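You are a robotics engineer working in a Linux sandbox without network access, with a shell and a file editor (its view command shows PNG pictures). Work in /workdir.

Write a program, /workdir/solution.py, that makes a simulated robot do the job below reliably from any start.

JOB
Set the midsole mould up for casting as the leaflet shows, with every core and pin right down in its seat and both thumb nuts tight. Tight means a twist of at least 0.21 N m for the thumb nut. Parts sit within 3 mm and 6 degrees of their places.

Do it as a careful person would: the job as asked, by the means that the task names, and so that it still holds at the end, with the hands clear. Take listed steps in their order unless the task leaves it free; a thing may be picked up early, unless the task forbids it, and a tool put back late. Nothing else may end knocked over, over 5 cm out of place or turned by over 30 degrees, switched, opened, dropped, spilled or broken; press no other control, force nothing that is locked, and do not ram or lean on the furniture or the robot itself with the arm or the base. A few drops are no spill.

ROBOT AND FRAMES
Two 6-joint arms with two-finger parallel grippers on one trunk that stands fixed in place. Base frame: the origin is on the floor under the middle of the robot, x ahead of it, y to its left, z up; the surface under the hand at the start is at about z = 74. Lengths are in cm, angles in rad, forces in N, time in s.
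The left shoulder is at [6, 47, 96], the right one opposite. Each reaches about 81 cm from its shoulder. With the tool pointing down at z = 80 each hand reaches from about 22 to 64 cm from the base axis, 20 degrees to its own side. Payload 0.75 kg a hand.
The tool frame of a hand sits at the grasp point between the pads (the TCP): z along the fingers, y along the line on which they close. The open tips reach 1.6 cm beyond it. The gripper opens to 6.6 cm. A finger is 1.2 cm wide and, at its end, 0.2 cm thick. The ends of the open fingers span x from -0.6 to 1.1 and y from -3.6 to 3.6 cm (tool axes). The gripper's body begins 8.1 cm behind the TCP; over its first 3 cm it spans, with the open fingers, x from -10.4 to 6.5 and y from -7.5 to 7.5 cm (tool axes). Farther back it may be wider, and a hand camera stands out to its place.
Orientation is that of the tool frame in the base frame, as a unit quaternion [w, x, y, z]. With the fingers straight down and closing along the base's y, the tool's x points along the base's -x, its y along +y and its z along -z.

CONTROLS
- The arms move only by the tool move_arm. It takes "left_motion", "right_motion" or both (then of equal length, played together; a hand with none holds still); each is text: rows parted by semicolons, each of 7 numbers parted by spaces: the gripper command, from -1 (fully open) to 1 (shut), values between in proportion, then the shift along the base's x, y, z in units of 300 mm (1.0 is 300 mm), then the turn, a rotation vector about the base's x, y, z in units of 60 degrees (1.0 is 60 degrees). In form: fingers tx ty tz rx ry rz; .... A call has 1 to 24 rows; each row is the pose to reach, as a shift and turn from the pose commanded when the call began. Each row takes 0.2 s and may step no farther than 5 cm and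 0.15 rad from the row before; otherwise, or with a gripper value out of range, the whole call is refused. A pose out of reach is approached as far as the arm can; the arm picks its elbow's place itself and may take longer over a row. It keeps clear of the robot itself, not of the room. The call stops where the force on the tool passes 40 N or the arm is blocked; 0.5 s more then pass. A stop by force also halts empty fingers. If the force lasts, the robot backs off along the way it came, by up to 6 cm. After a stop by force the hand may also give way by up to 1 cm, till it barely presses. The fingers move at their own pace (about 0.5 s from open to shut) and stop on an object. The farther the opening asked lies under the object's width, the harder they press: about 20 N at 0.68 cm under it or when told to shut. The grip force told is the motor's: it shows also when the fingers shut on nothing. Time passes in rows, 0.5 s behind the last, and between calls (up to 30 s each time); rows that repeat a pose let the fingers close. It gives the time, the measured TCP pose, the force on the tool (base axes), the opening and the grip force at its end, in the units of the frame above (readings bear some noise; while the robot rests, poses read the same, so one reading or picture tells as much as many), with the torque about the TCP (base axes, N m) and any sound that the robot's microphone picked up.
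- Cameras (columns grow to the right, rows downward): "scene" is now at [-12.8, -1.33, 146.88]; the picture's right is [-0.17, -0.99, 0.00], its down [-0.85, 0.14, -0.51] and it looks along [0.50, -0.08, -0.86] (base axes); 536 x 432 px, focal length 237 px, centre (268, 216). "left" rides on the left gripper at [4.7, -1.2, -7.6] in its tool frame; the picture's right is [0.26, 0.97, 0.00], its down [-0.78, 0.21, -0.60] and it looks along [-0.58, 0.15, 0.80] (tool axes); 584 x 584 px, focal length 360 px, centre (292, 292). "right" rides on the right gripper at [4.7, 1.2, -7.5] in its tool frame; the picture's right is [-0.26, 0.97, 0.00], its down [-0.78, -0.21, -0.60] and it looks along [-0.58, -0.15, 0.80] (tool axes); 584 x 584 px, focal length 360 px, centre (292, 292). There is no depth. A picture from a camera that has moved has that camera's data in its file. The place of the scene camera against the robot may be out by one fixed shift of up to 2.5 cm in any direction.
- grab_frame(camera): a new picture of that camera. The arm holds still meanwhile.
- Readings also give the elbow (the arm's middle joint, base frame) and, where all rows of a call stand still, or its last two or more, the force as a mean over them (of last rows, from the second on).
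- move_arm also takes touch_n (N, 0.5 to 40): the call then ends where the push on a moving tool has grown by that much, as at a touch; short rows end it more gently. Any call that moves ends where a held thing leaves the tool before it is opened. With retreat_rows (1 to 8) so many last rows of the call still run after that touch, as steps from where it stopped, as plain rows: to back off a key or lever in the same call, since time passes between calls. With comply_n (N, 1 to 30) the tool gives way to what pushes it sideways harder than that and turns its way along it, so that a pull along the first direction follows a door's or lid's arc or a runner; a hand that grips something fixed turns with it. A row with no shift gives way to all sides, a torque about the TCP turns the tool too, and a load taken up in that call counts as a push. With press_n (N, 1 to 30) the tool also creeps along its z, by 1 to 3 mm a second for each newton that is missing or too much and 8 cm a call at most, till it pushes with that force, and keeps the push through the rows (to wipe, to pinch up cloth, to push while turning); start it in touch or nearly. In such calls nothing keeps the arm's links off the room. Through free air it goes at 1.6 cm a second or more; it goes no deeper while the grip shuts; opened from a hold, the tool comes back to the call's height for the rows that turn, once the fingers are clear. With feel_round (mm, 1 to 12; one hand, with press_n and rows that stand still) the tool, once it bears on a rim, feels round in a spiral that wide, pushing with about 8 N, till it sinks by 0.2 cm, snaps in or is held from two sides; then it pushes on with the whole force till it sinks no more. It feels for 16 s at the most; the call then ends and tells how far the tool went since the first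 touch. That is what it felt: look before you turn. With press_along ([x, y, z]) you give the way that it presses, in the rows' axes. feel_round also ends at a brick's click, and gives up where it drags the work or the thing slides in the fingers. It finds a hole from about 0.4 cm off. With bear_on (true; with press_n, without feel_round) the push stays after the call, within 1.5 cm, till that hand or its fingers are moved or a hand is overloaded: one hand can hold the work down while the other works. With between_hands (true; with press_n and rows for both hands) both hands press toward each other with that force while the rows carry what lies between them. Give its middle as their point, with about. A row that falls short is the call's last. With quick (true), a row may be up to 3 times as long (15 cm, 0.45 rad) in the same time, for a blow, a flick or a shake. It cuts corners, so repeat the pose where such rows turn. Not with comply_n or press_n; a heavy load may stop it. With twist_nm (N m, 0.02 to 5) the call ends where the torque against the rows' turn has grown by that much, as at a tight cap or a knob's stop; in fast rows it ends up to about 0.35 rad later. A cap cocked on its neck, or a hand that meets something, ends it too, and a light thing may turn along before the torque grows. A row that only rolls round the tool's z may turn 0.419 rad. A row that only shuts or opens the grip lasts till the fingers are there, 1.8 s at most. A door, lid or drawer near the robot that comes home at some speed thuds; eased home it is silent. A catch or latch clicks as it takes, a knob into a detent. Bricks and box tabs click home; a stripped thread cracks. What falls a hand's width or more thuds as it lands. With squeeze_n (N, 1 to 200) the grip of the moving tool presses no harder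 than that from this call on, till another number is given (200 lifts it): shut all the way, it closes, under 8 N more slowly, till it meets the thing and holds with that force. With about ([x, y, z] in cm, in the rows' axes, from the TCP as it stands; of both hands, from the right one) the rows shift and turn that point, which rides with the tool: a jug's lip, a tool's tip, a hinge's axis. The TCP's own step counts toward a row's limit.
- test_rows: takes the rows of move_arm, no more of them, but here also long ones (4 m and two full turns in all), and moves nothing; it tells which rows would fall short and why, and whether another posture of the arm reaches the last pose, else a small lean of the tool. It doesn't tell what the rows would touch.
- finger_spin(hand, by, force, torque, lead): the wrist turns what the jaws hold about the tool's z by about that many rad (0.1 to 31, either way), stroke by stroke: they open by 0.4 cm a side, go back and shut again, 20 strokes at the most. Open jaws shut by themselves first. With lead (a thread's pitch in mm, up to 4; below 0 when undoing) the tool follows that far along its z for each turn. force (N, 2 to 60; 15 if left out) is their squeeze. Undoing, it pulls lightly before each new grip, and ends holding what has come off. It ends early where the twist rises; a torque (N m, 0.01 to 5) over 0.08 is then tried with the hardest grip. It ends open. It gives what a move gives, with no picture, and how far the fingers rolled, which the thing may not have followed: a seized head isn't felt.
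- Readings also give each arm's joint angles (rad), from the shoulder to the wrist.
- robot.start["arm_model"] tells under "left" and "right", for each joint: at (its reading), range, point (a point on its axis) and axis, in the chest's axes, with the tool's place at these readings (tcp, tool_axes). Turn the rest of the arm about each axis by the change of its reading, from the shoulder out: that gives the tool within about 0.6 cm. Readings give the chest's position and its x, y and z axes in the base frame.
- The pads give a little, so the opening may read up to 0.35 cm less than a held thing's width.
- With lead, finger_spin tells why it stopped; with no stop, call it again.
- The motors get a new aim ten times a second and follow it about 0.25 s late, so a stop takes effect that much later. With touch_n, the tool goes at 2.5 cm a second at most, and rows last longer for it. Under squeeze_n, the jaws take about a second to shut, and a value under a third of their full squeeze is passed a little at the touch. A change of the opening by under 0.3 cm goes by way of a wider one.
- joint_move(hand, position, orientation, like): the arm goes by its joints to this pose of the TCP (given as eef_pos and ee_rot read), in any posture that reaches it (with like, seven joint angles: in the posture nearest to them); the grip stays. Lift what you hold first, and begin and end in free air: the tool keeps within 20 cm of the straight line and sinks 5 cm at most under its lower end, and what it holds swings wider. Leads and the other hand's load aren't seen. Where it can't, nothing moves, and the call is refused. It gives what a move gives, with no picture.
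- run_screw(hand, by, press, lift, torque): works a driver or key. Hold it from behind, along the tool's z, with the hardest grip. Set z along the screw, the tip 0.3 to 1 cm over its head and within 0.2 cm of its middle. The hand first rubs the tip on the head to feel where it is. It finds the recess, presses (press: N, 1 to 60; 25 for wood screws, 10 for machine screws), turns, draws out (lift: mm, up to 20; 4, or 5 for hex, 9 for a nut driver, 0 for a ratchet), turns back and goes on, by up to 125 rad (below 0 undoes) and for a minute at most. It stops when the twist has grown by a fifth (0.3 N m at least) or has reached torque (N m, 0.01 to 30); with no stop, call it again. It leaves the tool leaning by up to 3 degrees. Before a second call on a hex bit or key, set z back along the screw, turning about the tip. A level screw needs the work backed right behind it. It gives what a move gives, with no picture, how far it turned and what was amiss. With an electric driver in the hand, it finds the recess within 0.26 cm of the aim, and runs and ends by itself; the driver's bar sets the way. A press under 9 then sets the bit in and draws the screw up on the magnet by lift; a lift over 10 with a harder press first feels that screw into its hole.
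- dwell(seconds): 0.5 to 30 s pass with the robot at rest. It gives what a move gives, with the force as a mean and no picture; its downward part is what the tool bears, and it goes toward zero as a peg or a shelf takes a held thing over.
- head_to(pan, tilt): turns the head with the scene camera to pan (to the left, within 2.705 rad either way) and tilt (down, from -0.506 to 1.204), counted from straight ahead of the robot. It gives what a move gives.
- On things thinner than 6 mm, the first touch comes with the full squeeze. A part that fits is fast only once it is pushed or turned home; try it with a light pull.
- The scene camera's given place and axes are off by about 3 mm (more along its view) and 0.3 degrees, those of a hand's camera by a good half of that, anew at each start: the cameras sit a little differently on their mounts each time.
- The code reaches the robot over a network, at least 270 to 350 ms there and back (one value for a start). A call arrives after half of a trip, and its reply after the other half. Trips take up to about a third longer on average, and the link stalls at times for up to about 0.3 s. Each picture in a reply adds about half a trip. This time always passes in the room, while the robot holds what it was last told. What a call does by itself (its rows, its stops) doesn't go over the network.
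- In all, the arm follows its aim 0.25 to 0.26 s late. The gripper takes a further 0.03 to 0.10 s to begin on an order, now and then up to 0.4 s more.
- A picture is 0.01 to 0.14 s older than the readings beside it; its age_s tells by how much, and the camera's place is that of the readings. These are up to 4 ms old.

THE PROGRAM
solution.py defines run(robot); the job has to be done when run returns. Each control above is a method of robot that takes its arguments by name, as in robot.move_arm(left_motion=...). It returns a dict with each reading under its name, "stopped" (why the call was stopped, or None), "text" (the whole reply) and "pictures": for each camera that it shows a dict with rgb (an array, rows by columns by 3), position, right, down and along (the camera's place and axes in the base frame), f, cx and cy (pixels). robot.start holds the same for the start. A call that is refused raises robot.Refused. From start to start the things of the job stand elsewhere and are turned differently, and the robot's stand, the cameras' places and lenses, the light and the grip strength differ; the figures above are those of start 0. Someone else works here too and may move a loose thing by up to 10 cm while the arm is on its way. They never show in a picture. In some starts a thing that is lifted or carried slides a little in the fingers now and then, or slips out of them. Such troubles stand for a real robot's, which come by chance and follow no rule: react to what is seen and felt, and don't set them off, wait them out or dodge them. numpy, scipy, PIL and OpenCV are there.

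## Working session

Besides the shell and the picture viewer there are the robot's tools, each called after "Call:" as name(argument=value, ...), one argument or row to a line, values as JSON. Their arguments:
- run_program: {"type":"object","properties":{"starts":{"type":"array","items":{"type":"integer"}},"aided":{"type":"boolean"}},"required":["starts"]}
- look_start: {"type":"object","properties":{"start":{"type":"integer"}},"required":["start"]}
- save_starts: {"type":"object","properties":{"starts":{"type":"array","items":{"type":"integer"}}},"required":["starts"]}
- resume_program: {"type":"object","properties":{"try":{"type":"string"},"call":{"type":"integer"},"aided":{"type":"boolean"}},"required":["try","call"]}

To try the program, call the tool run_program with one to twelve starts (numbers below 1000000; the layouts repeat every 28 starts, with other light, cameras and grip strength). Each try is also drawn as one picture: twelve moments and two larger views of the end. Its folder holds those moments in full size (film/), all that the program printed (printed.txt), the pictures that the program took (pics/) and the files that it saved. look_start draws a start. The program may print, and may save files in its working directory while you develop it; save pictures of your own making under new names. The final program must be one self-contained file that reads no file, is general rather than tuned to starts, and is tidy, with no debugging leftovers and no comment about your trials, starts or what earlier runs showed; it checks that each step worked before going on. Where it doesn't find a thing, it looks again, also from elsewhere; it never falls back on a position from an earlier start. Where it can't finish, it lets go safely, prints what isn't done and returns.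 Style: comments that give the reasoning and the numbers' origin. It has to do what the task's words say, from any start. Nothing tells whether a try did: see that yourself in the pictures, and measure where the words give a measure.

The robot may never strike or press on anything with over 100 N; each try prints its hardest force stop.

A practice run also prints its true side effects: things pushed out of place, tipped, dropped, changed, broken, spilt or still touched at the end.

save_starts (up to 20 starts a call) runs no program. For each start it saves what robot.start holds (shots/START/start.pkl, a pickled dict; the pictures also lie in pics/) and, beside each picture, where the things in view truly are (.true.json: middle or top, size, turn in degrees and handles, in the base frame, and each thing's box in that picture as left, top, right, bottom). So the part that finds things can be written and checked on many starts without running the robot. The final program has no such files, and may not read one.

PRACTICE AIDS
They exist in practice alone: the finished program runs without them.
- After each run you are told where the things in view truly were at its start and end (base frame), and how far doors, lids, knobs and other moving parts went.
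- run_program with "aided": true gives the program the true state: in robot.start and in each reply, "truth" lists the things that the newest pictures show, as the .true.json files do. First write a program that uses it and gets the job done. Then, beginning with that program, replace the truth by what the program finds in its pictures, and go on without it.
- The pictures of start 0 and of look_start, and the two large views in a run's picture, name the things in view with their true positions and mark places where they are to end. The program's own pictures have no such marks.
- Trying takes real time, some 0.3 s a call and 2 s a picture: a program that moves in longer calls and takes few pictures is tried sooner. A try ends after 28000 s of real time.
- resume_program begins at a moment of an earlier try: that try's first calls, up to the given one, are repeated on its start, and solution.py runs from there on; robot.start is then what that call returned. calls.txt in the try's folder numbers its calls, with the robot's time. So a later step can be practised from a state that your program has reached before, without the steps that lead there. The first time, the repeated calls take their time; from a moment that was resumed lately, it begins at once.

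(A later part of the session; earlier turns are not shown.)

Call:
run_program(
  starts=[3,4,5,8,11,12,16,20,21,24,26,27],
  aided=true,
)

```text
start 3: the program ran to its end; ended at 1943 s after 838 calls; force stops 0; side effects: none; picture: runs/027_start3/film.png
truly, at the start (base frame, cm): core pin middle [46.8, -28.4, 76.0], turned -90.0 degrees; core pin middle [51.2, -28.4, 76.0], turned -90.0 degrees; core pin middle [46.8, -32.2, 76.0], turned -90.0 degrees; core pin middle [51.2, -32.2, 76.0], turned -90.0 degrees; core pin middle [46.8, -36.0, 76.0], turned -90.0 degrees; core pin middle [51.2, -36.0, 76.0], turned -90.0 degrees; sprue bush middle [40.5, -30.8, 75.1], turned -175.0 degrees; guide pin middle [51.2, -39.8, 77.0], turned -90.0 degrees; guide pin middle [46.8, -43.6, 77.0], turned -90.0 degrees; guide pin middle [51.2, -43.6, 77.0], turned -90.0 degrees; heel core middle [35.1, -23.4, 75.1], turned -94.0 degrees; ball core middle [33.0, -32.3, 75.1], turned -104.0 degrees; arch core middle [28.1, -24.0, 74.6], turned -92.0 degrees; cover plate middle [35.6, 7.1, 75.6], turned 81.0 degrees; thumb nut middle [48.8, 26.5, 74.7], turned 88.0 degrees; thumb nut middle [48.7, 15.8, 74.7], turned 178.0 degrees
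truly, at the end (base frame, cm): core pin middle [46.2, -11.8, 78.2], turned -77.0 degrees; core pin middle [50.3, -2.0, 78.2], turned -67.0 degrees; core pin middle [46.1, -7.7, 78.2], turned -44.0 degrees; core pin middle [50.6, -7.7, 78.2], turned -29.0 degrees; core pin middle [51.0, -11.7, 78.2], turned -69.0 degrees; core pin middle [46.6, -2.0, 78.2], turned -24.0 degrees; sprue bush middle [48.8, -13.7, 79.0], turned 130.0 degrees; guide pin middle [44.6, -15.2, 78.2], turned -47.0 degrees; heel core middle [48.5, -1.9, 77.5], turned -90.0 degrees; ball core middle [48.6, -9.9, 77.5], turned -90.0 degrees; cover plate middle [48.6, -7.1, 79.4], turned -90.0 degrees; thumb nut middle [48.5, 4.6, 79.3], turned 126.0 degrees; thumb nut middle [48.5, -18.6, 79.3], turned 124.0 degrees; right outsole middle [52.5, 66.5, 75.5], turned -93.0 degrees
the thumb nut isn't where it was
calls 838 cpu 87 setbacks 1

start 4: the program ran to its end; ended at 1880 s after 830 calls; force stops 0; side effects: none; picture: runs/027_start4/film.png
truly, at the start (base frame, cm): core pin middle [46.8, -28.4, 76.0], turned -90.0 degrees; core pin middle [51.2, -28.4, 76.0], turned -90.0 degrees; core pin middle [46.8, -32.2, 76.0], turned -90.0 degrees; core pin middle [51.2, -32.2, 76.0], turned -90.0 degrees; core pin middle [46.8, -36.0, 76.0], turned -90.0 degrees; core pin middle [51.2, -36.0, 76.0], turned -90.0 degrees; sprue bush middle [56.0, -11.7, 75.1], turned -97.0 degrees; guide pin middle [51.2, -39.8, 77.0], turned -90.0 degrees; guide pin middle [46.8, -43.6, 77.0], turned -90.0 degrees; guide pin middle [51.2, -43.6, 77.0], turned -90.0 degrees; heel core middle [37.7, -24.0, 75.1], turned -116.0 degrees; ball core middle [30.1, -26.9, 75.1], turned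 153.0 degrees; arch core middle [41.0, -42.0, 74.6], turned -54.0 degrees; cover plate middle [33.5, 8.2, 75.6], turned 85.0 degrees; thumb nut middle [46.4, 15.4, 74.7], turned 11.0 degrees; thumb nut middle [59.5, 15.8, 74.7], turned -18.0 degrees
truly, at the end (base frame, cm): core pin middle [46.2, -11.8, 78.2], turned -67.0 degrees; core pin middle [50.3, -2.0, 78.2], turned 2.0 degrees; core pin middle [46.6, -2.0, 78.2], turned -2.0 degrees; core pin middle [50.7, -7.7, 78.2], turned 12.0 degrees; guide pin middle [44.6, -15.3, 78.2], turned -49.0 degrees; guide pin middle [44.6, 0.7, 78.2], turned -14.0 degrees; heel core middle [48.5, -1.8, 77.5], turned 89.0 degrees; ball core middle [48.5, -10.0, 77.5], turned -90.0 degrees; cover plate middle [48.6, -7.1, 79.4], turned -90.0 degrees; thumb nut middle [48.5, 4.6, 79.3], turned 3.0 degrees; thumb nut middle [48.5, -18.6, 79.3], turned -28.0 degrees; right outsole middle [52.5, 66.5, 75.5], turned -93.0 degrees
calls 830 cpu 86 setbacks 0

start 5: the program ran to its end; ended at 2020 s after 874 calls; force stops 0; side effects: none; picture: runs/027_start5/film.png
truly, at the start (base frame, cm): core pin middle [51.8, -28.4, 76.0], turned -90.0 degrees; core pin middle [56.2, -28.4, 76.0], turned -90.0 degrees; core pin middle [51.8, -32.2, 76.0], turned -90.0 degrees; core pin middle [56.2, -32.2, 76.0], turned -90.0 degrees; core pin middle [51.8, -36.0, 76.0], turned -90.0 degrees; core pin middle [56.2, -36.0, 76.0], turned -90.0 degrees; sprue bush middle [61.9, -17.7, 75.1], turned -70.0 degrees; guide pin middle [56.2, -39.8, 77.0], turned -90.0 degrees; guide pin middle [51.8, -43.6, 77.0], turned -90.0 degrees; guide pin middle [56.2, -43.6, 77.0], turned -90.0 degrees; heel core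 middle [44.4, -31.9, 75.1], turned -162.0 degrees; ball core middle [41.4, -23.2, 75.1], turned 4.0 degrees; arch core middle [45.6, -27.6, 74.6], turned -1.0 degrees; cover plate middle [38.3, -0.6, 75.6], turned -91.0 degrees; thumb nut middle [58.0, 11.6, 74.7], turned 27.0 degrees; thumb nut middle [57.0, 20.4, 74.7], turned 16.0 degrees
truly, at the end (base frame, cm): core pin middle [56.1, -11.8, 78.2], turned -65.0 degrees; core pin middle [51.2, -11.8, 78.2], turned -66.0 degrees; core pin middle [55.7, -7.7, 78.2], turned -58.0 degrees; core pin middle [51.1, -7.7, 78.2], turned -35.0 degrees; core pin middle [51.6, -2.1, 78.2], turned -42.0 degrees; ball core middle [53.5, -9.9, 77.5], turned 90.0 degrees; cover plate middle [53.6, -7.1, 79.4], turned -90.0 degrees; thumb nut middle [53.5, -18.6, 79.3], turned 5.0 degrees; thumb nut middle [53.5, 4.6, 79.3], turned 2.0 degrees
the ball core isn't where it was
the left camera can't make out the mould
calls 874 cpu 102 setbacks 2

start 8: the program ran to its end; ended at 2273 s after 1011 calls; force stops 0; side effects: none; picture: runs/027_start8/film.png
truly, at the start (base frame, cm): core pin middle [54.2, -27.4, 75.9], turned 57.0 degrees; core pin middle [61.2, -28.4, 76.0], turned -90.0 degrees; core pin middle [56.8, -32.2, 76.0], turned -90.0 degrees; core pin middle [61.2, -32.2, 76.0], turned -90.0 degrees; core pin middle [56.8, -36.0, 76.0], turned -90.0 degrees; core pin middle [61.2, -36.0, 76.0], turned -90.0 degrees; sprue bush middle [40.2, -42.4, 75.1], turned -17.0 degrees; guide pin middle [61.2, -39.8, 77.0], turned -90.0 degrees; guide pin middle [56.8, -43.6, 77.0], turned -90.0 degrees; guide pin middle [61.2, -43.6, 77.0], turned -90.0 degrees; heel core middle [42.3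, -27.6, 75.1], turned -60.0 degrees; ball core middle [48.4, -28.5, 75.1], turned -85.0 degrees; arch core middle [45.5, -39.0, 74.6], turned 169.0 degrees; cover plate middle [43.4, -2.7, 75.6], turned -93.0 degrees; thumb nut middle [55.4, 12.9, 74.7], turned -132.0 degrees; thumb nut middle [55.3, 19.6, 74.7], turned -42.0 degrees
truly, at the end (base frame, cm): core pin middle [60.3, -2.1, 78.2], turned 140.0 degrees; sprue bush middle [40.2, -42.4, 75.1], turned -17.0 degrees; guide pin middle [54.6, 0.8, 78.2], turned 0.0 degrees; guide pin middle [62.4, 0.8, 78.2], turned -148.0 degrees; heel core middle [58.5, -1.8, 77.5], turned 87.0 degrees; ball core middle [58.5, -9.9, 77.5], turned -91.0 degrees; cover plate middle [58.4, -7.1, 79.4], turned -90.0 degrees; thumb nut middle [58.5, 4.6, 79.3], turned -180.0 degrees; thumb nut middle [58.5, -18.6, 79.3], turned -65.0 degrees
no free way
stopped in row 4 (right hand): the held thing left the tool; the commanded pose is now the measured one
the core pin isn't where it was
Gave up: the core pin can't be gripped where it lies
Not done: core pin, core pin, sprue bush
calls 1011 cpu 99 setbacks 3

start 11: the program ran to its end; ended at 2559 s after 1122 calls; force stops 0; side effects: none; picture: runs/027_start11/film.png
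truly, at the start (base frame, cm): core pin middle [56.8, -28.4, 76.0], turned -90.0 degrees; core pin middle [61.2, -28.4, 76.0], turned -90.0 degrees; core pin middle [56.8, -32.2, 76.0], turned -90.0 degrees; core pin middle [61.2, -32.2, 76.0], turned -90.0 degrees; core pin middle [56.8, -36.0, 76.0], turned -90.0 degrees; core pin middle [61.2, -36.0, 76.0], turned -90.0 degrees; sprue bush middle [46.8, -44.4, 75.1], turned -150.0 degrees; guide pin middle [61.2, -39.8, 77.0], turned -90.0 degrees; guide pin middle [56.8, -43.6, 77.0], turned -90.0 degrees; guide pin middle [61.2, -43.6, 77.0], turned -90.0 degrees; heel core middle [46.0, -21.1, 75.1], turned 154.0 degrees; ball core middle [47.6, -34.6, 75.1], turned -114.0 degrees; arch core middle [41.3, -35.3, 74.6], turned -63.0 degrees; cover plate middle [44.5, -2.8, 75.6], turned -92.0 degrees; thumb nut middle [51.0, 25.1, 74.7], turned 158.0 degrees; thumb nut middle [55.4, 17.2, 74.7], turned 77.0 degrees
truly, at the end (base frame, cm): core pin middle [60.4, -2.0, 78.2], turned -34.0 degrees; guide pin middle [54.6, 0.8, 78.2], turned -95.0 degrees; guide pin middle [62.4, 0.8, 78.2], turned -124.0 degrees; heel core middle [58.4, -1.8, 77.5], turned -91.0 degrees; ball core middle [58.4, -10.0, 77.5], turned 90.0 degrees; cover plate middle [58.6, -7.1, 79.4], turned -90.0 degrees; thumb nut middle [58.5, -18.6, 79.3], turned 127.0 degrees; thumb nut middle [58.5, 4.6, 79.3], turned 104.0 degrees
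the arch core isn't where it was
the fingers didn't close on the core pin
the core pin isn't where it was
the core pin isn't where it was
the core pin isn't where it was
the sprue bush isn't where it was
calls 1122 cpu 134 setbacks 6

start 12: the program ran to its end; ended at 2387 s after 992 calls; force stops 0; side effects: none; picture: runs/027_start12/film.png
truly, at the start (base frame, cm): core pin middle [46.8, -33.4, 76.0], turned -90.0 degrees; core pin middle [51.2, -33.4, 76.0], turned -90.0 degrees; core pin middle [46.8, -37.2, 76.0], turned -90.0 degrees; core pin middle [51.2, -37.2, 76.0], turned -90.0 degrees; core pin middle [46.8, -41.0, 76.0], turned -90.0 degrees; core pin middle [51.2, -41.0, 76.0], turned -90.0 degrees; sprue bush middle [61.3, -30.6, 75.1], turned -99.0 degrees; guide pin middle [51.2, -44.8, 77.0], turned -90.0 degrees; guide pin middle [46.8, -48.6, 77.0], turned -90.0 degrees; guide pin middle [51.2, -48.6, 77.0], turned -90.0 degrees; heel core middle [29.0, -22.2, 75.1], turned 109.0 degrees; ball core middle [33.9, -24.4, 75.1], turned -2.0 degrees; cover plate middle [32.5, -4.9, 75.6], turned -91.0 degrees; thumb nut middle [42.8, 7.8, 74.7], turned -38.0 degrees; thumb nut middle [50.0, 19.3, 74.7], turned -28.0 degrees
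truly, at the end (base frame, cm): sprue bush middle [61.3, -30.6, 75.1], turned -99.0 degrees; cover plate middle [48.6, -12.1, 79.4], turned -90.0 degrees; thumb nut middle [48.5, -0.4, 79.3], turned -48.0 degrees; thumb nut middle [48.5, -23.6, 79.3], turned -78.0 degrees; right outsole middle [52.5, 61.5, 75.5], turned -93.0 degrees
no free way
Gave up: no sprue bush is to be found
Not done: sprue bush
calls 992 cpu 118 setbacks 2

start 16: the program ran to its end; ended at 2114 s after 917 calls; force stops 0; side effects: none; picture: runs/027_start16/film.png
truly, at the start (base frame, cm): core pin middle [46.8, -28.4, 76.0], turned -90.0 degrees; core pin middle [46.8, -32.2, 76.0], turned -90.0 degrees; sprue bush middle [56.0, -30.9, 75.1], turned -55.0 degrees; guide pin middle [51.2, -39.8, 77.0], turned -90.0 degrees; guide pin middle [46.8, -43.6, 77.0], turned -90.0 degrees; guide pin middle [51.2, -43.6, 77.0], turned -90.0 degrees; heel core middle [33.6, -8.6, 75.1], turned -86.0 degrees; ball core middle [27.6, -17.8, 75.1], turned -32.0 degrees; arch core middle [35.0, -36.2, 74.6], turned 107.0 degrees; cover plate middle [33.6, 11.3, 75.6], turned -91.0 degrees; thumb nut middle [43.2, 14.4, 74.7], turned 147.0 degrees; thumb nut middle [57.2, 12.3, 74.7], turned -80.0 degrees
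truly, at the end (base frame, cm): core pin middle [46.1, -7.7, 78.2], turned -37.0 degrees; core pin middle [50.3, -2.1, 78.2], turned -3.0 degrees; core pin middle [46.6, -2.0, 78.2], turned 5.0 degrees; core pin middle [50.7, -7.7, 78.2], turned 8.0 degrees; sprue bush middle [48.9, -13.7, 79.0], turned -60.0 degrees; guide pin middle [44.6, -15.2, 78.2], turned -45.0 degrees; heel core middle [48.5, -1.8, 77.5], turned -89.0 degrees; ball core middle [48.5, -9.9, 77.5], turned 91.0 degrees; cover plate middle [48.6, -7.1, 79.4], turned -90.0 degrees; thumb nut middle [48.5, 4.6, 79.3], turned 139.0 degrees; thumb nut middle [48.5, -18.6, 79.3], turned -118.0 degrees; right outsole middle [52.5, 66.5, 75.5], turned -93.0 degrees
the arch core isn't right in its seat
the ball core isn't where it was
calls 917 cpu 101 setbacks 2

start 20: the program ran to its end; ended at 1557 s after 667 calls; force stops 0; side effects: none; picture: runs/027_start20/film.png
truly, at the start (base frame, cm): core pin middle [46.2, -28.4, 76.0], turned -90.0 degrees; core pin middle [41.8, -32.2, 76.0], turned -90.0 degrees; core pin middle [41.8, -36.0, 76.0], turned -90.0 degrees; sprue bush middle [41.7, -50.7, 75.1], turned -112.0 degrees; guide pin middle [41.8, -43.6, 77.0], turned -90.0 degrees; guide pin middle [46.2, -43.6, 77.0], turned -90.0 degrees; heel core middle [30.5, -27.5, 75.1], turned -63.0 degrees; ball core middle [29.2, -33.3, 75.1], turned -169.0 degrees; arch core middle [33.6, -38.4, 74.6], turned -91.0 degrees; cover plate middle [29.2, -0.3, 75.6], turned -86.0 degrees; thumb nut middle [49.8, 15.8, 74.7], turned 45.0 degrees; thumb nut middle [55.6, 15.4, 74.7], turned 91.0 degrees; leaflet middle [65.6, -10.0, 87.3], turned -96.0 degrees
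truly, at the end (base frame, cm): core pin middle [39.5, -24.0, 74.6], turned 43.0 degrees; core pin middle [45.3, -1.9, 78.2], turned -10.0 degrees; core pin middle [46.1, -11.7, 78.2], turned -33.0 degrees; core pin middle [41.6, -2.0, 78.2], turned 1.0 degrees; core pin middle [41.1, -7.5, 78.2], turned 14.0 degrees; core pin middle [45.7, -7.5, 78.2], turned 25.0 degrees; sprue bush middle [41.7, -50.7, 75.1], turned -112.0 degrees; guide pin middle [39.7, -15.2, 78.2], turned -11.0 degrees; guide pin middle [39.7, 0.8, 78.2], turned -19.0 degrees; ball core middle [43.5, -9.9, 77.5], turned -90.0 degrees; cover plate middle [43.6, -7.0, 79.4], turned -90.0 degrees; thumb nut middle [43.5, 4.6, 79.3], turned 68.0 degrees; thumb nut middle [43.5, -18.6, 79.3], turned 34.0 degrees; right outsole middle [47.5, 66.5, 75.5], turned -93.0 degrees
Gave up: the core pin can't be gripped where it lies
Not done: core pin, sprue bush
calls 667 cpu 110 setbacks 0

start 21: the program ran to its end; ended at 623 s after 291 calls; force stops 0; side effects: none; picture: runs/027_start21/film.png
truly, at the start (base frame, cm): core pin middle [42.3, -22.6, 75.0], turned 30.0 degrees; core pin middle [51.2, -28.4, 76.0], turned -90.0 degrees; core pin middle [46.8, -32.2, 76.0], turned -90.0 degrees; core pin middle [51.2, -32.2, 76.0], turned -90.0 degrees; core pin middle [46.8, -36.0, 76.0], turned -90.0 degrees; core pin middle [51.2, -36.0, 76.0], turned -90.0 degrees; sprue bush middle [61.5, -8.8, 75.1], turned -25.0 degrees; guide pin middle [51.2, -39.8, 77.0], turned -90.0 degrees; guide pin middle [46.8, -43.6, 77.0], turned -90.0 degrees; guide pin middle [51.2, -43.6, 77.0], turned -90.0 degrees; heel core middle [29.9, -28.0, 75.1], turned -143.0 degrees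; ball core middle [34.7, -17.6, 75.1], turned -107.0 degrees; arch core middle [40.0, -36.0, 74.6], turned -67.0 degrees; cover plate middle [34.1, 2.0, 75.6], turned 79.0 degrees; thumb nut middle [37.8, 19.6, 74.7], turned -92.0 degrees; thumb nut middle [48.0, 31.7, 74.7], turned -62.0 degrees
truly, at the end (base frame, cm): core pin middle [42.3, -22.6, 75.0], turned 30.0 degrees; sprue bush middle [61.5, -8.8, 75.1], turned -25.0 degrees; heel core middle [48.5, -1.8, 77.5], turned 90.0 degrees; ball core middle [48.5, -9.9, 77.5], turned -91.0 degrees; arch core middle [48.4, -5.7, 77.3], turned 90.0 degrees; cover plate middle [32.8, -26.6, 75.6], turned 90.0 degrees; thumb nut middle [37.8, 19.6, 74.7], turned -92.0 degrees; thumb nut middle [48.0, 31.7, 74.7], turned -62.0 degrees; right outsole middle [52.5, 66.5, 75.5], turned -93.0 degrees
no free way
no free way
no free way
no free way
no free way
no free way
no free way
no free way
Gave up: the cover plate couldn't be seated
Not done: cover plate, thumb nut, thumb nut, core pin, core pin, core pin, core pin, core pin, core pin, sprue bush
calls 291 cpu 53 setbacks 0

start 24: the program ran to its end; ended at 1204 s after 512 calls; force stops 0; side effects: none; picture: runs/027_start24/film.png
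truly, at the start (base frame, cm): core pin middle [41.8, -36.0, 76.0], turned -90.0 degrees; core pin middle [46.2, -36.0, 76.0], turned -90.0 degrees; sprue bush middle [30.7, -47.9, 75.1], turned 124.0 degrees; guide pin middle [46.2, -39.8, 77.0], turned -90.0 degrees; guide pin middle [41.8, -43.6, 77.0], turned -90.0 degrees; guide pin middle [46.2, -43.6, 77.0], turned -90.0 degrees; heel core middle [31.5, -8.1, 75.1], turned -99.0 degrees; ball core middle [29.1, -27.1, 75.1], turned -65.0 degrees; arch core middle [34.6, -42.5, 74.6], turned -69.0 degrees; cover plate middle [28.4, 9.2, 75.6], turned -85.0 degrees; thumb nut middle [51.9, 14.6, 74.7], turned 161.0 degrees; thumb nut middle [49.6, 22.6, 74.7], turned 149.0 degrees; leaflet middle [68.9, -1.4, 87.3], turned -87.0 degrees
truly, at the end (base frame, cm): core pin middle [41.8, -36.0, 76.0], turned -90.0 degrees; core pin middle [46.2, -36.0, 76.0], turned -90.0 degrees; sprue bush middle [30.7, -47.9, 75.1], turned 124.0 degrees; cover plate middle [43.6, -6.9, 79.4], turned -90.0 degrees; thumb nut middle [51.9, 14.6, 74.7], turned 161.0 degrees; thumb nut middle [43.5, 4.6, 79.3], turned 148.0 degrees; right outsole middle [47.5, 66.5, 75.5], turned -93.0 degrees
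Gave up: no thumb nut is to be found
Not done: thumb nut, core pin, core pin, core pin, core pin, core pin, core pin, sprue bush
calls 512 cpu 77 setbacks 1

start 26: the program ran to its end; ended at 584 s after 263 calls; force stops 0; side effects: none; picture: runs/027_start26/film.png
truly, at the start (base frame, cm): core pin middle [51.8, -41.0, 76.0], turned -90.0 degrees; core pin middle [56.2, -41.0, 76.0], turned -90.0 degrees; sprue bush middle [31.3, -40.9, 75.1], turned 51.0 degrees; guide pin middle [56.2, -44.8, 77.0], turned -90.0 degrees; guide pin middle [51.8, -48.6, 77.0], turned -90.0 degrees; guide pin middle [56.2, -48.6, 77.0], turned -90.0 degrees; heel core middle [39.4, -29.8, 75.1], turned 3.0 degrees; ball core middle [42.8, -21.6, 75.1], turned 71.0 degrees; arch core middle [37.0, -42.6, 74.6], turned -63.0 degrees; cover plate middle [39.4, -4.2, 75.6], turned -93.0 degrees; thumb nut middle [53.1, 16.4, 74.7], turned -160.0 degrees; thumb nut middle [56.8, 24.3, 74.7], turned 74.0 degrees; leaflet middle [74.7, -9.7, 87.3], turned -97.0 degrees
truly, at the end (base frame, cm): core pin middle [51.8, -33.4, 76.0], turned -90.0 degrees; core pin middle [56.2, -33.4, 76.0], turned -90.0 degrees; core pin middle [51.8, -37.2, 76.0], turned -90.0 degrees; core pin middle [56.2, -37.2, 76.0], turned -90.0 degrees; core pin middle [51.8, -41.0, 76.0], turned -90.0 degrees; core pin middle [56.2, -41.0, 76.0], turned -90.0 degrees; sprue bush middle [31.3, -40.9, 75.1], turned 51.0 degrees; ball core middle [53.5, -15.0, 77.5], turned 89.0 degrees; cover plate middle [53.6, -12.0, 79.4], turned -90.0 degrees; thumb nut middle [53.1, 16.4, 74.7], turned -160.0 degrees; thumb nut middle [56.8, 24.3, 74.7], turned 74.0 degrees
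the ball core isn't where it was
the left camera can't make out the mould
the left camera can't make out the mould
the left camera can't make out the mould
the left camera can't make out the mould
the left camera can't make out the mould
the left camera can't make out the mould
the left camera can't make out the mould
the left camera can't make out the mould
Gave up: the thumb nut couldn't be seated
Not done: thumb nut, thumb nut, core pin, core pin, core pin, core pin, core pin, core pin, sprue bush
calls 263 cpu 50 setbacks 9

start 27: the program ran to its end; ended at 1853 s after 768 calls; force stops 0; side effects: none; picture: runs/027_start27/film.png
truly, at the start (base frame, cm): core pin middle [45.7, -25.0, 74.6], turned 125.0 degrees; core pin middle [46.8, -32.2, 76.0], turned -90.0 degrees; core pin middle [51.2, -32.2, 76.0], turned -90.0 degrees; core pin middle [46.8, -36.0, 76.0], turned -90.0 degrees; core pin middle [51.2, -36.0, 76.0], turned -90.0 degrees; sprue bush middle [38.0, -44.7, 75.1], turned -37.0 degrees; guide pin middle [51.2, -39.8, 77.0], turned -90.0 degrees; guide pin middle [46.8, -43.6, 77.0], turned -90.0 degrees; guide pin middle [51.2, -43.6, 77.0], turned -90.0 degrees; heel core middle [31.7, -21.6, 75.1], turned -47.0 degrees; ball core middle [39.7, -28.4, 75.1], turned -77.0 degrees; arch core middle [30.6, -30.2, 74.6], turned -60.0 degrees; cover plate middle [34.5, 0.0, 75.6], turned -89.0 degrees; thumb nut middle [46.1, 17.0, 74.7], turned -82.0 degrees; thumb nut middle [67.5, 18.6, 74.7], turned -151.0 degrees; leaflet middle [70.9, -7.9, 87.3], turned -95.0 degrees
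truly, at the end (base frame, cm): core pin middle [45.7, -25.0, 74.6], turned 125.0 degrees; sprue bush middle [38.0, -44.7, 75.1], turned -37.0 degrees; ball core middle [48.5, -9.9, 77.5], turned -90.0 degrees; cover plate middle [48.6, -7.1, 79.4], turned -90.0 degrees; thumb nut middle [48.5, 4.6, 79.3], turned -78.0 degrees; thumb nut middle [48.5, -18.6, 79.3], turned 135.0 degrees; right outsole middle [52.5, 66.5, 75.5], turned -93.0 degrees
Gave up: the core pin can't be gripped where it lies
Not done: core pin, sprue bush
calls 768 cpu 95 setbacks 0
```

```bash
cd /workdir; wc -l src/* dev/*.py; ls runs | tail -20
```

```text
   110 src/00_head.py
   137 src/10_solids.py
   109 src/20_shapes.py
   111 src/25_parts.py
   300 src/30_vision.py
   337 src/40_arm.py
   267 src/50_bench.py
   282 src/60_plan.py
   293 src/70_hands.py
   324 src/80_job.py
    10 dev/a3.py
    39 dev/ba.py
    11 dev/ba1.py
    17 dev/ba2.py
    43 dev/ba3.py
    25 dev/base0.py
     9 dev/build.py
    19 dev/c1.py
    18 dev/c2.py
    19 dev/col.py
    71 dev/dbg.py
    19 dev/e1.py
    18 dev/e2.py
    15 dev/e3.py
    39 dev/e4.py
    14 dev/e5.py
    11 dev/ed.py
    19 dev/er1.py
    19 dev/er2.py
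    12 dev/er3.py
    16 dev/g1.py
    21 dev/g2.py
     9 dev/g3.py
    21 dev/g4.py
     9 dev/g5.py
    21 dev/g6.py
    11 dev/g7.py
    23 dev/j1.py
    13 dev/j2.py
    10 dev/j3.py
    11 dev/j4.py
    21 dev/j5.py
     6 dev/k1.py
    55 dev/kin.py
    40 dev/lib.py
    47 dev/models.py
    16 dev/mont.py
    14 dev/mv.py
    11 dev/o1.py
    15 dev/o2.py
    16 dev/o3.py
    39 dev/o4.py
    17 dev/o5.py
    10 dev/o6.py
    37 dev/p1.py
     7 dev/p2.py
    16 dev/p3.py
     8 dev/p4.py
    18 dev/r1.py
    23 dev/r2.py
     6 dev/rp.py
    14 dev/s1.py
    17 dev/s2.py
    50 dev/spy.py
    26 dev/t1.py
    15 dev/t2.py
     6 dev/t3.py
    40 dev/t4.py
    40 dev/t4b.py
    28 dev/t5.py
    38 dev/t6.py
    12 dev/t7.py
   101 dev/trk.py
    13 dev/v1.py
    64 dev/x0.py
    15 dev/x1.py
    20 dev/x2.py
    13 dev/x3.py
    15 dev/x4.py
    17 dev/x5.py
    31 dev/x6.py
    44 dev/x7.py
    51 dev/x8.py
    21 dev/y1.py
    28 dev/y2.py
    22 dev/y3.py
    41 dev/z1.py
  4086 total
026_start15
026_start19
026_start2
026_start25
026_start4
026_start6
026_start7
026_start9
027_start11
027_start12
027_start16
027_start20
027_start21
027_start24
027_start26
027_start27
027_start3
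027_start4
027_start5
027_start8
```

```bash
cd /workdir; cat src/80_job.py
```

```text
# ---------------------------------------------------------------- the job

class Seat:
    """A place in the mould: the height of the part's foot there, and how far it has to go in."""

    def __init__(self, kind, place, height, depth):
        self.kind, self.offset, self.depth = kind, pose((*place, height)), depth
        self.part, self.done = None, False
        self.thread = THREAD        # how far a nut has yet to go down


def leaflet_steps():
    top = PLATE_THICKNESS
    return [[Seat(ARCH, ARCH_SEAT, -1.4, 0.6)],
            [Seat(BALL, BALL_SEAT, -1.4, 0.6)],
            [Seat(HEEL, HEEL_SEAT, -1.4, 0.6)],
            [Seat(GUIDE, place, -1.8, 1.8) for place in GUIDE_HOLES],
            [Seat(PLATE, (0, 0), 0.0, 2.6)],
            [Seat(NUT, place, top, 1.2) for place in STUDS],
            [Seat(PIN, place, top - PIN.neck, PIN.neck) for place in PIN_HOLES],
            [Seat(BUSH, SPRUE_HOLE, top - BUSH.neck, BUSH.neck)]]


class Job(Hands):
    def __init__(self, robot):
        super().__init__(robot)
        self.steps = leaflet_steps()
        self.last_seen = None

    # ---- finding

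    def survey(self):
        bench, wrong = self.bench, []
        for pan, tilt in ((-0.15, 0.8), (0.15, 0.7), (-0.45, 0.9), (0.5, 0.8), (0.0, 0.95)):
            view = self.overview(pan, tilt)
            if bench.lay_out(view, wrong):
                bench.find_plate(view)
                bench.notice(view)
                try:
                    self.use(min(self.arms, key=lambda arm: apart(bench.rack, pose(arm.chain.shoulder))))
                    return self.see_rack()
                except Setback as setback:
                    print(setback)
                    wrong = [] if self.arm.calibrated or wrong else [bench.mould]
                    for arm in self.arms:
                        self.park(arm)
                        arm.forget()
        raise Missing("the mould and the rack can't be made out")

    def at_hand(self, kind):
        return [part for part in self.bench.parts if part.kind is kind and part.loose and not part.vague]

    def inspect(self, kind):
        """Has a close look at what might be such a part, until one is."""
        bench = self.bench
        for _ in range(8):
            vague = [part for part in bench.parts if part.vague and part.kind.hue == kind.hue and part.failures < 3 and
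                     (part.kind is PLATE) == (kind is PLATE)]
            if self.at_hand(kind) or not vague:
                break
            part = min(vague, key=lambda part: np.linalg.norm(part.middle - self.arm.chain.shoulder) + 10 * part.failures)
            slant, side = ((0.8, 0.0), (0.4, 0.5), (0.7, -0.7))[part.failures]
            part.failures += 1
            view = self.view_of(part.middle, 22 if kind is PLATE else 17, slant, side)
            if view is not None and kind is PLATE:
                view.blocked_by(bench.screens(part))
                poses = [part.T, part.T @ upright((0, 0, 0), np.pi)]
                fit = max((view.find(PLATE.edges, T, self.arm.doubt(view, T) + resting(T, T[:3, 3], 1.5, 0.04, 0.003, 0.1),
                                     0.12) for T in poses), key=lambda fit: fit.count)
                if fit.share > 0.6:
                    part.T, part.vague, part.failures = fit.T, False, 0
            elif view is not None and part.kind is GUIDE:
                bench.measure(view, part, self.arm.doubt(view, part.T))
            elif view is not None:
                bench.notice(view)
        return self.at_hand(kind)

    def sweep(self, kind, points, near):
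        """Looks at these points with the hands' cameras, the nearest first, until such a part turns up."""
        while len(points) and not self.inspect(kind):
            point = points[np.linalg.norm(points - near, axis=1).argmin()]
            view = self.view_of(point, 21, 0.4)
            done = np.linalg.norm(points - point, axis=1) < (6 if view is None else 2)
            if view is not None:
                self.bench.notice(view)
                done |= self.bench.shows(view, points) & (np.linalg.norm(points - view.camera[:3, 3], axis=1) < 32)
            points = points[~done]
        return self.inspect(kind)

    def find(self, kind):
        """The loose parts of a kind. Where none is known, it looks where one was last seen, then from the head,
        then where the head can't see, and then everywhere."""
        bench = self.bench
        if self.inspect(kind):
            return self.at_hand(kind)
        near = bench.mould[:3, 3] if self.last_seen is None else self.last_seen
        points = np.array([(x, y, bench.level_under(np.array([x, y, 0.0])) + 1.0)
                           for x, y in View.GRID[::8, ::8][bench.top[::8, ::8]]])
        points = points[LEAFLET_WEDGE.at(bench.leaflet).gap(points) > 0]
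        if self.last_seen is not None and kind is not PLATE:
            if self.sweep(kind, points[np.linalg.norm((points - near)[:, :2], axis=1) < 8], near):
                return self.at_hand(kind)
        view = self.overview()
        bench.notice(view)
        if kind is PLATE:
            bench.find_plate(view)
        elif not self.sweep(kind, points[~bench.shows(view, points)], near):
            self.sweep(kind, points, near)
        if not self.inspect(kind):
            raise Missing(f"no {kind.name} is to be found")
        return self.at_hand(kind)

    def study(self, part):
        """Looks from several sides at a part that may lie askew, and at an oval core, whose turn one picture tells
        only to about 2 degrees."""
        bench, kind = self.bench, part.kind
        if part.askew is not None:
            views = (self.view_of(part.middle, 14, slant, side) for slant, side in ((0.7, -0.9), (0.3, 0.0), (0.7, 0.9)))
            fitted = [bench.triangulate(view, part, self.arm.doubt(view, part.T)) for view in views if view is not None]
            if fitted and not any(fitted):
                bench.parts.remove(part)
                raise Lost(part.middle, f"the {kind.name} isn't where it was")
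            bench.set_down(part)
        if kind in (BALL, HEEL) and part.yaw_doubt > 0.005 and lean_of(part.T) < 0.1:
            yaw, turns = yaw_of(part.T), []
            for side in (-1.2, -0.4, 0.4, 1.2):
                view = self.view_of(apply(part.T, UP * kind.height), 10.5, 0.8, side)
                if view is not None and bench.shows_part(view, part):
                    fitted = bench.measure(view, part, self.arm.doubt(view, part.T))
                    seen = view.oval_yaw(kind, part.T) if fitted else None
                    if seen is not None:
                        turns.append(wrap(seen - yaw, np.pi))
                    if part.loose:
                        self.make_sure(view, part, fitted)
            if turns:
                part.T, part.yaw_doubt = upright(part.T[:3, 3], yaw + np.median(turns)), 0.002

    # ---- one seat

    def height_in(self, view, seat):
        """How high a picture shows a seat's part to stand over its place; None if it doesn't show it there."""
        part, T = seat.part, self.seen @ self.bench.mould @ seat.offset
        T = T @ upright((0, 0, 0), yaw_of(inv(T) @ part.T))
        view.blocked_by(self.bench.screens(part))
        starts = [raised(T, height) for height in np.arange(0, seat.depth + 0.1, 0.3)]
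        cov = resting(T, T[:3, 3], 0.05, 0.5, 0.01, part.yaw_doubt)
        fit = view.best_fit(part.kind.edges, T, cov, starts)
        if fit.share < 0.5:
            return None
        part.T = inv(self.seen) @ fit.T
        return fit.T[2, 3] - T[2, 3]

    def bring(self, seat):
        """Takes a part to its seat, or one stage on the way there."""
        bench, kind = self.bench, seat.kind
        parts = self.find(kind)
        for part in parts:
            self.study(part)
        move = plan_move(bench, self.arms, parts, bench.mould @ seat.offset, seat.depth + 1.4)
        if move is None:
            raise Missing(f"the {kind.name} can't be gripped where it lies")
        arm, part, goal = move.arm, move.part, move.goal
        part.failures += 1
        self.take(move)
        part.failures -= 1
        if not move.final:
            return self.lay(goal)
        if kind is PLATE:
            # The plate will hide the mould, so the hand takes its bearings short of it.
            self.go(raised(pose(-10 * unit(arm.tool[:3, 0] * (-1, -1, 0))) @ goal, 6.5) @ inv(arm.held))
            self.sight()
        if kind is NUT:
            self.start_thread(goal, seat.depth)
        else:
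            self.insert(goal, seat.depth)
        self.let_go()
        part.loose, seat.part, seat.thread, self.last_seen = False, part, THREAD, None
        if kind is PLATE:
            self.landmark = PLATE.edges

    def fill(self, seat):
        if seat.part is None:
            self.bring(seat)
        if seat.part is not None:
            if seat.kind is NUT:
                self.tighten(seat)
            self.confirm(seat)
            seat.done = True

    def confirm(self, seat):
        """A picture tells a part's height to about 1.5 mm; a turn of 6 degrees is allowed."""
        part, kind = seat.part, seat.kind
        limit = 0.3 if kind is NUT else 0.18
        height = self.height_in(self.sight(), seat)
        for side in (0.5, -0.5):
            if height is None or height > limit:
                view = self.view_of(part.middle, 13, 0.9, side)
                height = None if view is None else self.height_in(view, seat)
        down = height is not None and height <= limit
        if down:
            self.study(part)
        turned = kind in (BALL, HEEL) and abs(wrap(yaw_of(inv(self.bench.mould) @ part.T), np.pi)) > 0.06
        if turned or not down:
            if kind is not NUT:
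                part.loose, seat.part = True, None
            raise Setback(f"the {kind.name} isn't right in its seat")

    # ---- the thumb nuts

    def start_thread(self, goal, depth):
        """Sets the nut on its stud and gives it a first turn, bearing down so that the thread takes."""
        arm, centre = self.arm, goal[:3, 3]
        goals = swung(raised(goal, THREAD), centre, np.arange(0, 0.9, 0.1))
        strains = arm.strain(arm.joints_for(goals @ inv(arm.held)))
        self.insert(goals[np.cumprod(strains <= strains[0] + 0.7).sum() - 1], depth - THREAD)
        path = arm.joints_for(swung(raised(arm.tool, -0.4), apply(arm.tool, arm.held[:3, 3]), -np.arange(0, 1.7, 0.1)))
        count = max(1, np.cumprod(arm.strain(path) < 3).sum())
        arm.follow(path[:count], bear=True)

    def tighten(self, seat):
        """Runs the nut down stroke by stroke, and then turns it on until it withstands the grip."""
        nut, centre = seat.part, apply(self.bench.mould, seat.offset[:3, 3])
        # The hand strays by up to 0.6 on its way back round the nut.
        opening = NUT.width + 1.7
        _, first, span, arm = min(((*plan_stroke(self.bench, arm, nut, centre, opening), arm) for arm in self.arms),
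                                  key=lambda choice: choice[0])
        if first is None:
            raise Missing("there is no room to turn the thumb nut")
        self.use(arm)
        arm.opening, pad = opening, TIP - 0.35 * UP
        self.go(raised(first, THREAD + 2.0))
        # Seven steps make an eighth of a turn; two more are kept in reserve.
        step, last = np.pi / 28, round(span * 28 / np.pi)
        turned, look_at, begin = 0.0, 0.0, 0
        while turned < 3 * 2 * np.pi * THREAD / PITCH:
            if turned >= look_at:
                seen = self.height_in(self.sight(), seat)
                if seen is None:
                    nut.loose, seat.part = True, None
                    raise Setback("the thumb nut has come off its stud")
                # Once the thread has taken, counting the turns tells the height better than a picture does.
                seat.thread = np.clip(np.clip(seat.thread, seen - 0.2, seen + 0.2), 0, THREAD)
                poses, look_at = self.seen @ swung(first, centre, -step * np.arange(last + 3)), turned + 2 * np.pi
            arm.settle(pad, apply(raised(poses[begin], seat.thread), pad), 0.12, 3, 0.2)
            arm.grip(0)
            if not -0.45 < arm.width - NUT.width < 0.2:
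                raise Setback("the fingers didn't close on the thumb nut")
            stroke = raised(poses, seat.thread - 0.25 * (seat.thread > THREAD - 0.2))
            if seat.thread > 0.15:
                arm.follow(arm.joints_for(stroke[begin:last + 1]), bear=True, twist_nm=0.25)
                look_at = 0.0 if arm.reading["stopped"] else look_at
            elif self.wrench(stroke[begin + 1:], pad):
                return self.let_go(nut)
            end = np.argmin([np.linalg.norm(rotv(T[:3, :3].T @ arm.tool[:3, :3])) for T in stroke])
            turned += max(step * (end - begin), 0.5)
            seat.thread = max(0, seat.thread - step * (end - begin) * PITCH / (2 * np.pi))
            # A stroke that broke off near the end probably began on the corners, so the next begins elsewhere.
            begin = (begin + 2) % 6 if seat.thread < 0.15 and end < last - 1 else 0
            arm.grip(opening)
            arm.follow(arm.joints_for(raised(poses[max(end, begin)::-1][:max(end - begin, 0) + 1], seat.thread + 0.1)))
        raise Missing("the thumb nut doesn't come tight")

    def wrench(self, stroke, pad):
        """Turns by a few degrees at a time, and tells whether the nut has prised the fingers open. Its flats rise
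        by 1.1 cm a rad, so the least grip of 20 N takes 0.22 N m for that, and about 0.1 N m more for friction.
        Turning on from there would only work the fingers off the nut."""
        arm, path = self.arm, self.arm.joints_for(stroke)
        least, done, middle = arm.width, 0, apply(stroke[0], pad)
        while done < len(path) and arm.width > NUT.width - 0.37:
            resisted = arm.width > least + 0.03
            steps = path[done:done + 1] if resisted else path[:-2][done:done + 3]
            if not len(steps) or np.linalg.norm((apply(arm.tool, pad) - middle)[:2]) > 0.55:
                break
            arm.follow(steps, 2, bear=True)
            if arm.width > least + 0.125:
                return True
            least, done = min(least, arm.width), done + len(steps)
        return False

    def recover(self):
        arm = self.arm
        if arm.load is not None and arm.width < arm.load_width - 0.5:
            self.last_seen = apply(arm.tool, TIP)
            self.bench.parts.remove(arm.load)
            arm.load = None
        with suppress(Setback):
            self.let_go() if arm.load is None else self.put_away()

    def work(self):
        self.survey()
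        for seats in self.steps:
            # The hand leans over what is nearer to it, so far seats come first.
            for seat in sorted(seats, key=lambda seat: -apart(self.bench.mould @ seat.offset, pose(self.arm.chain.shoulder))):
                for _ in range(8):
                    try:
                        self.fill(seat)
                    except Missing:
                        raise
                    except (Setback, self.robot.Refused) as setback:
                        print(setback)
                        if isinstance(setback, Lost):
                            self.last_seen = setback.place
                        self.recover()
                    if seat.done:
                        break
                else:
                    raise Missing(f"the {seat.kind.name} couldn't be seated")


def run(robot):
    job = Job(robot)
    try:
        job.work()
    except (Setback, robot.Refused) as setback:
        print("Gave up:", setback)
        job.recover()
    left = [seat.kind.name for seats in job.steps for seat in seats if not seat.done]
    if left:
        print("Not done:", ", ".join(left))
    for arm in job.arms:
        with suppress(Setback, robot.Refused):
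            job.park(arm)
```

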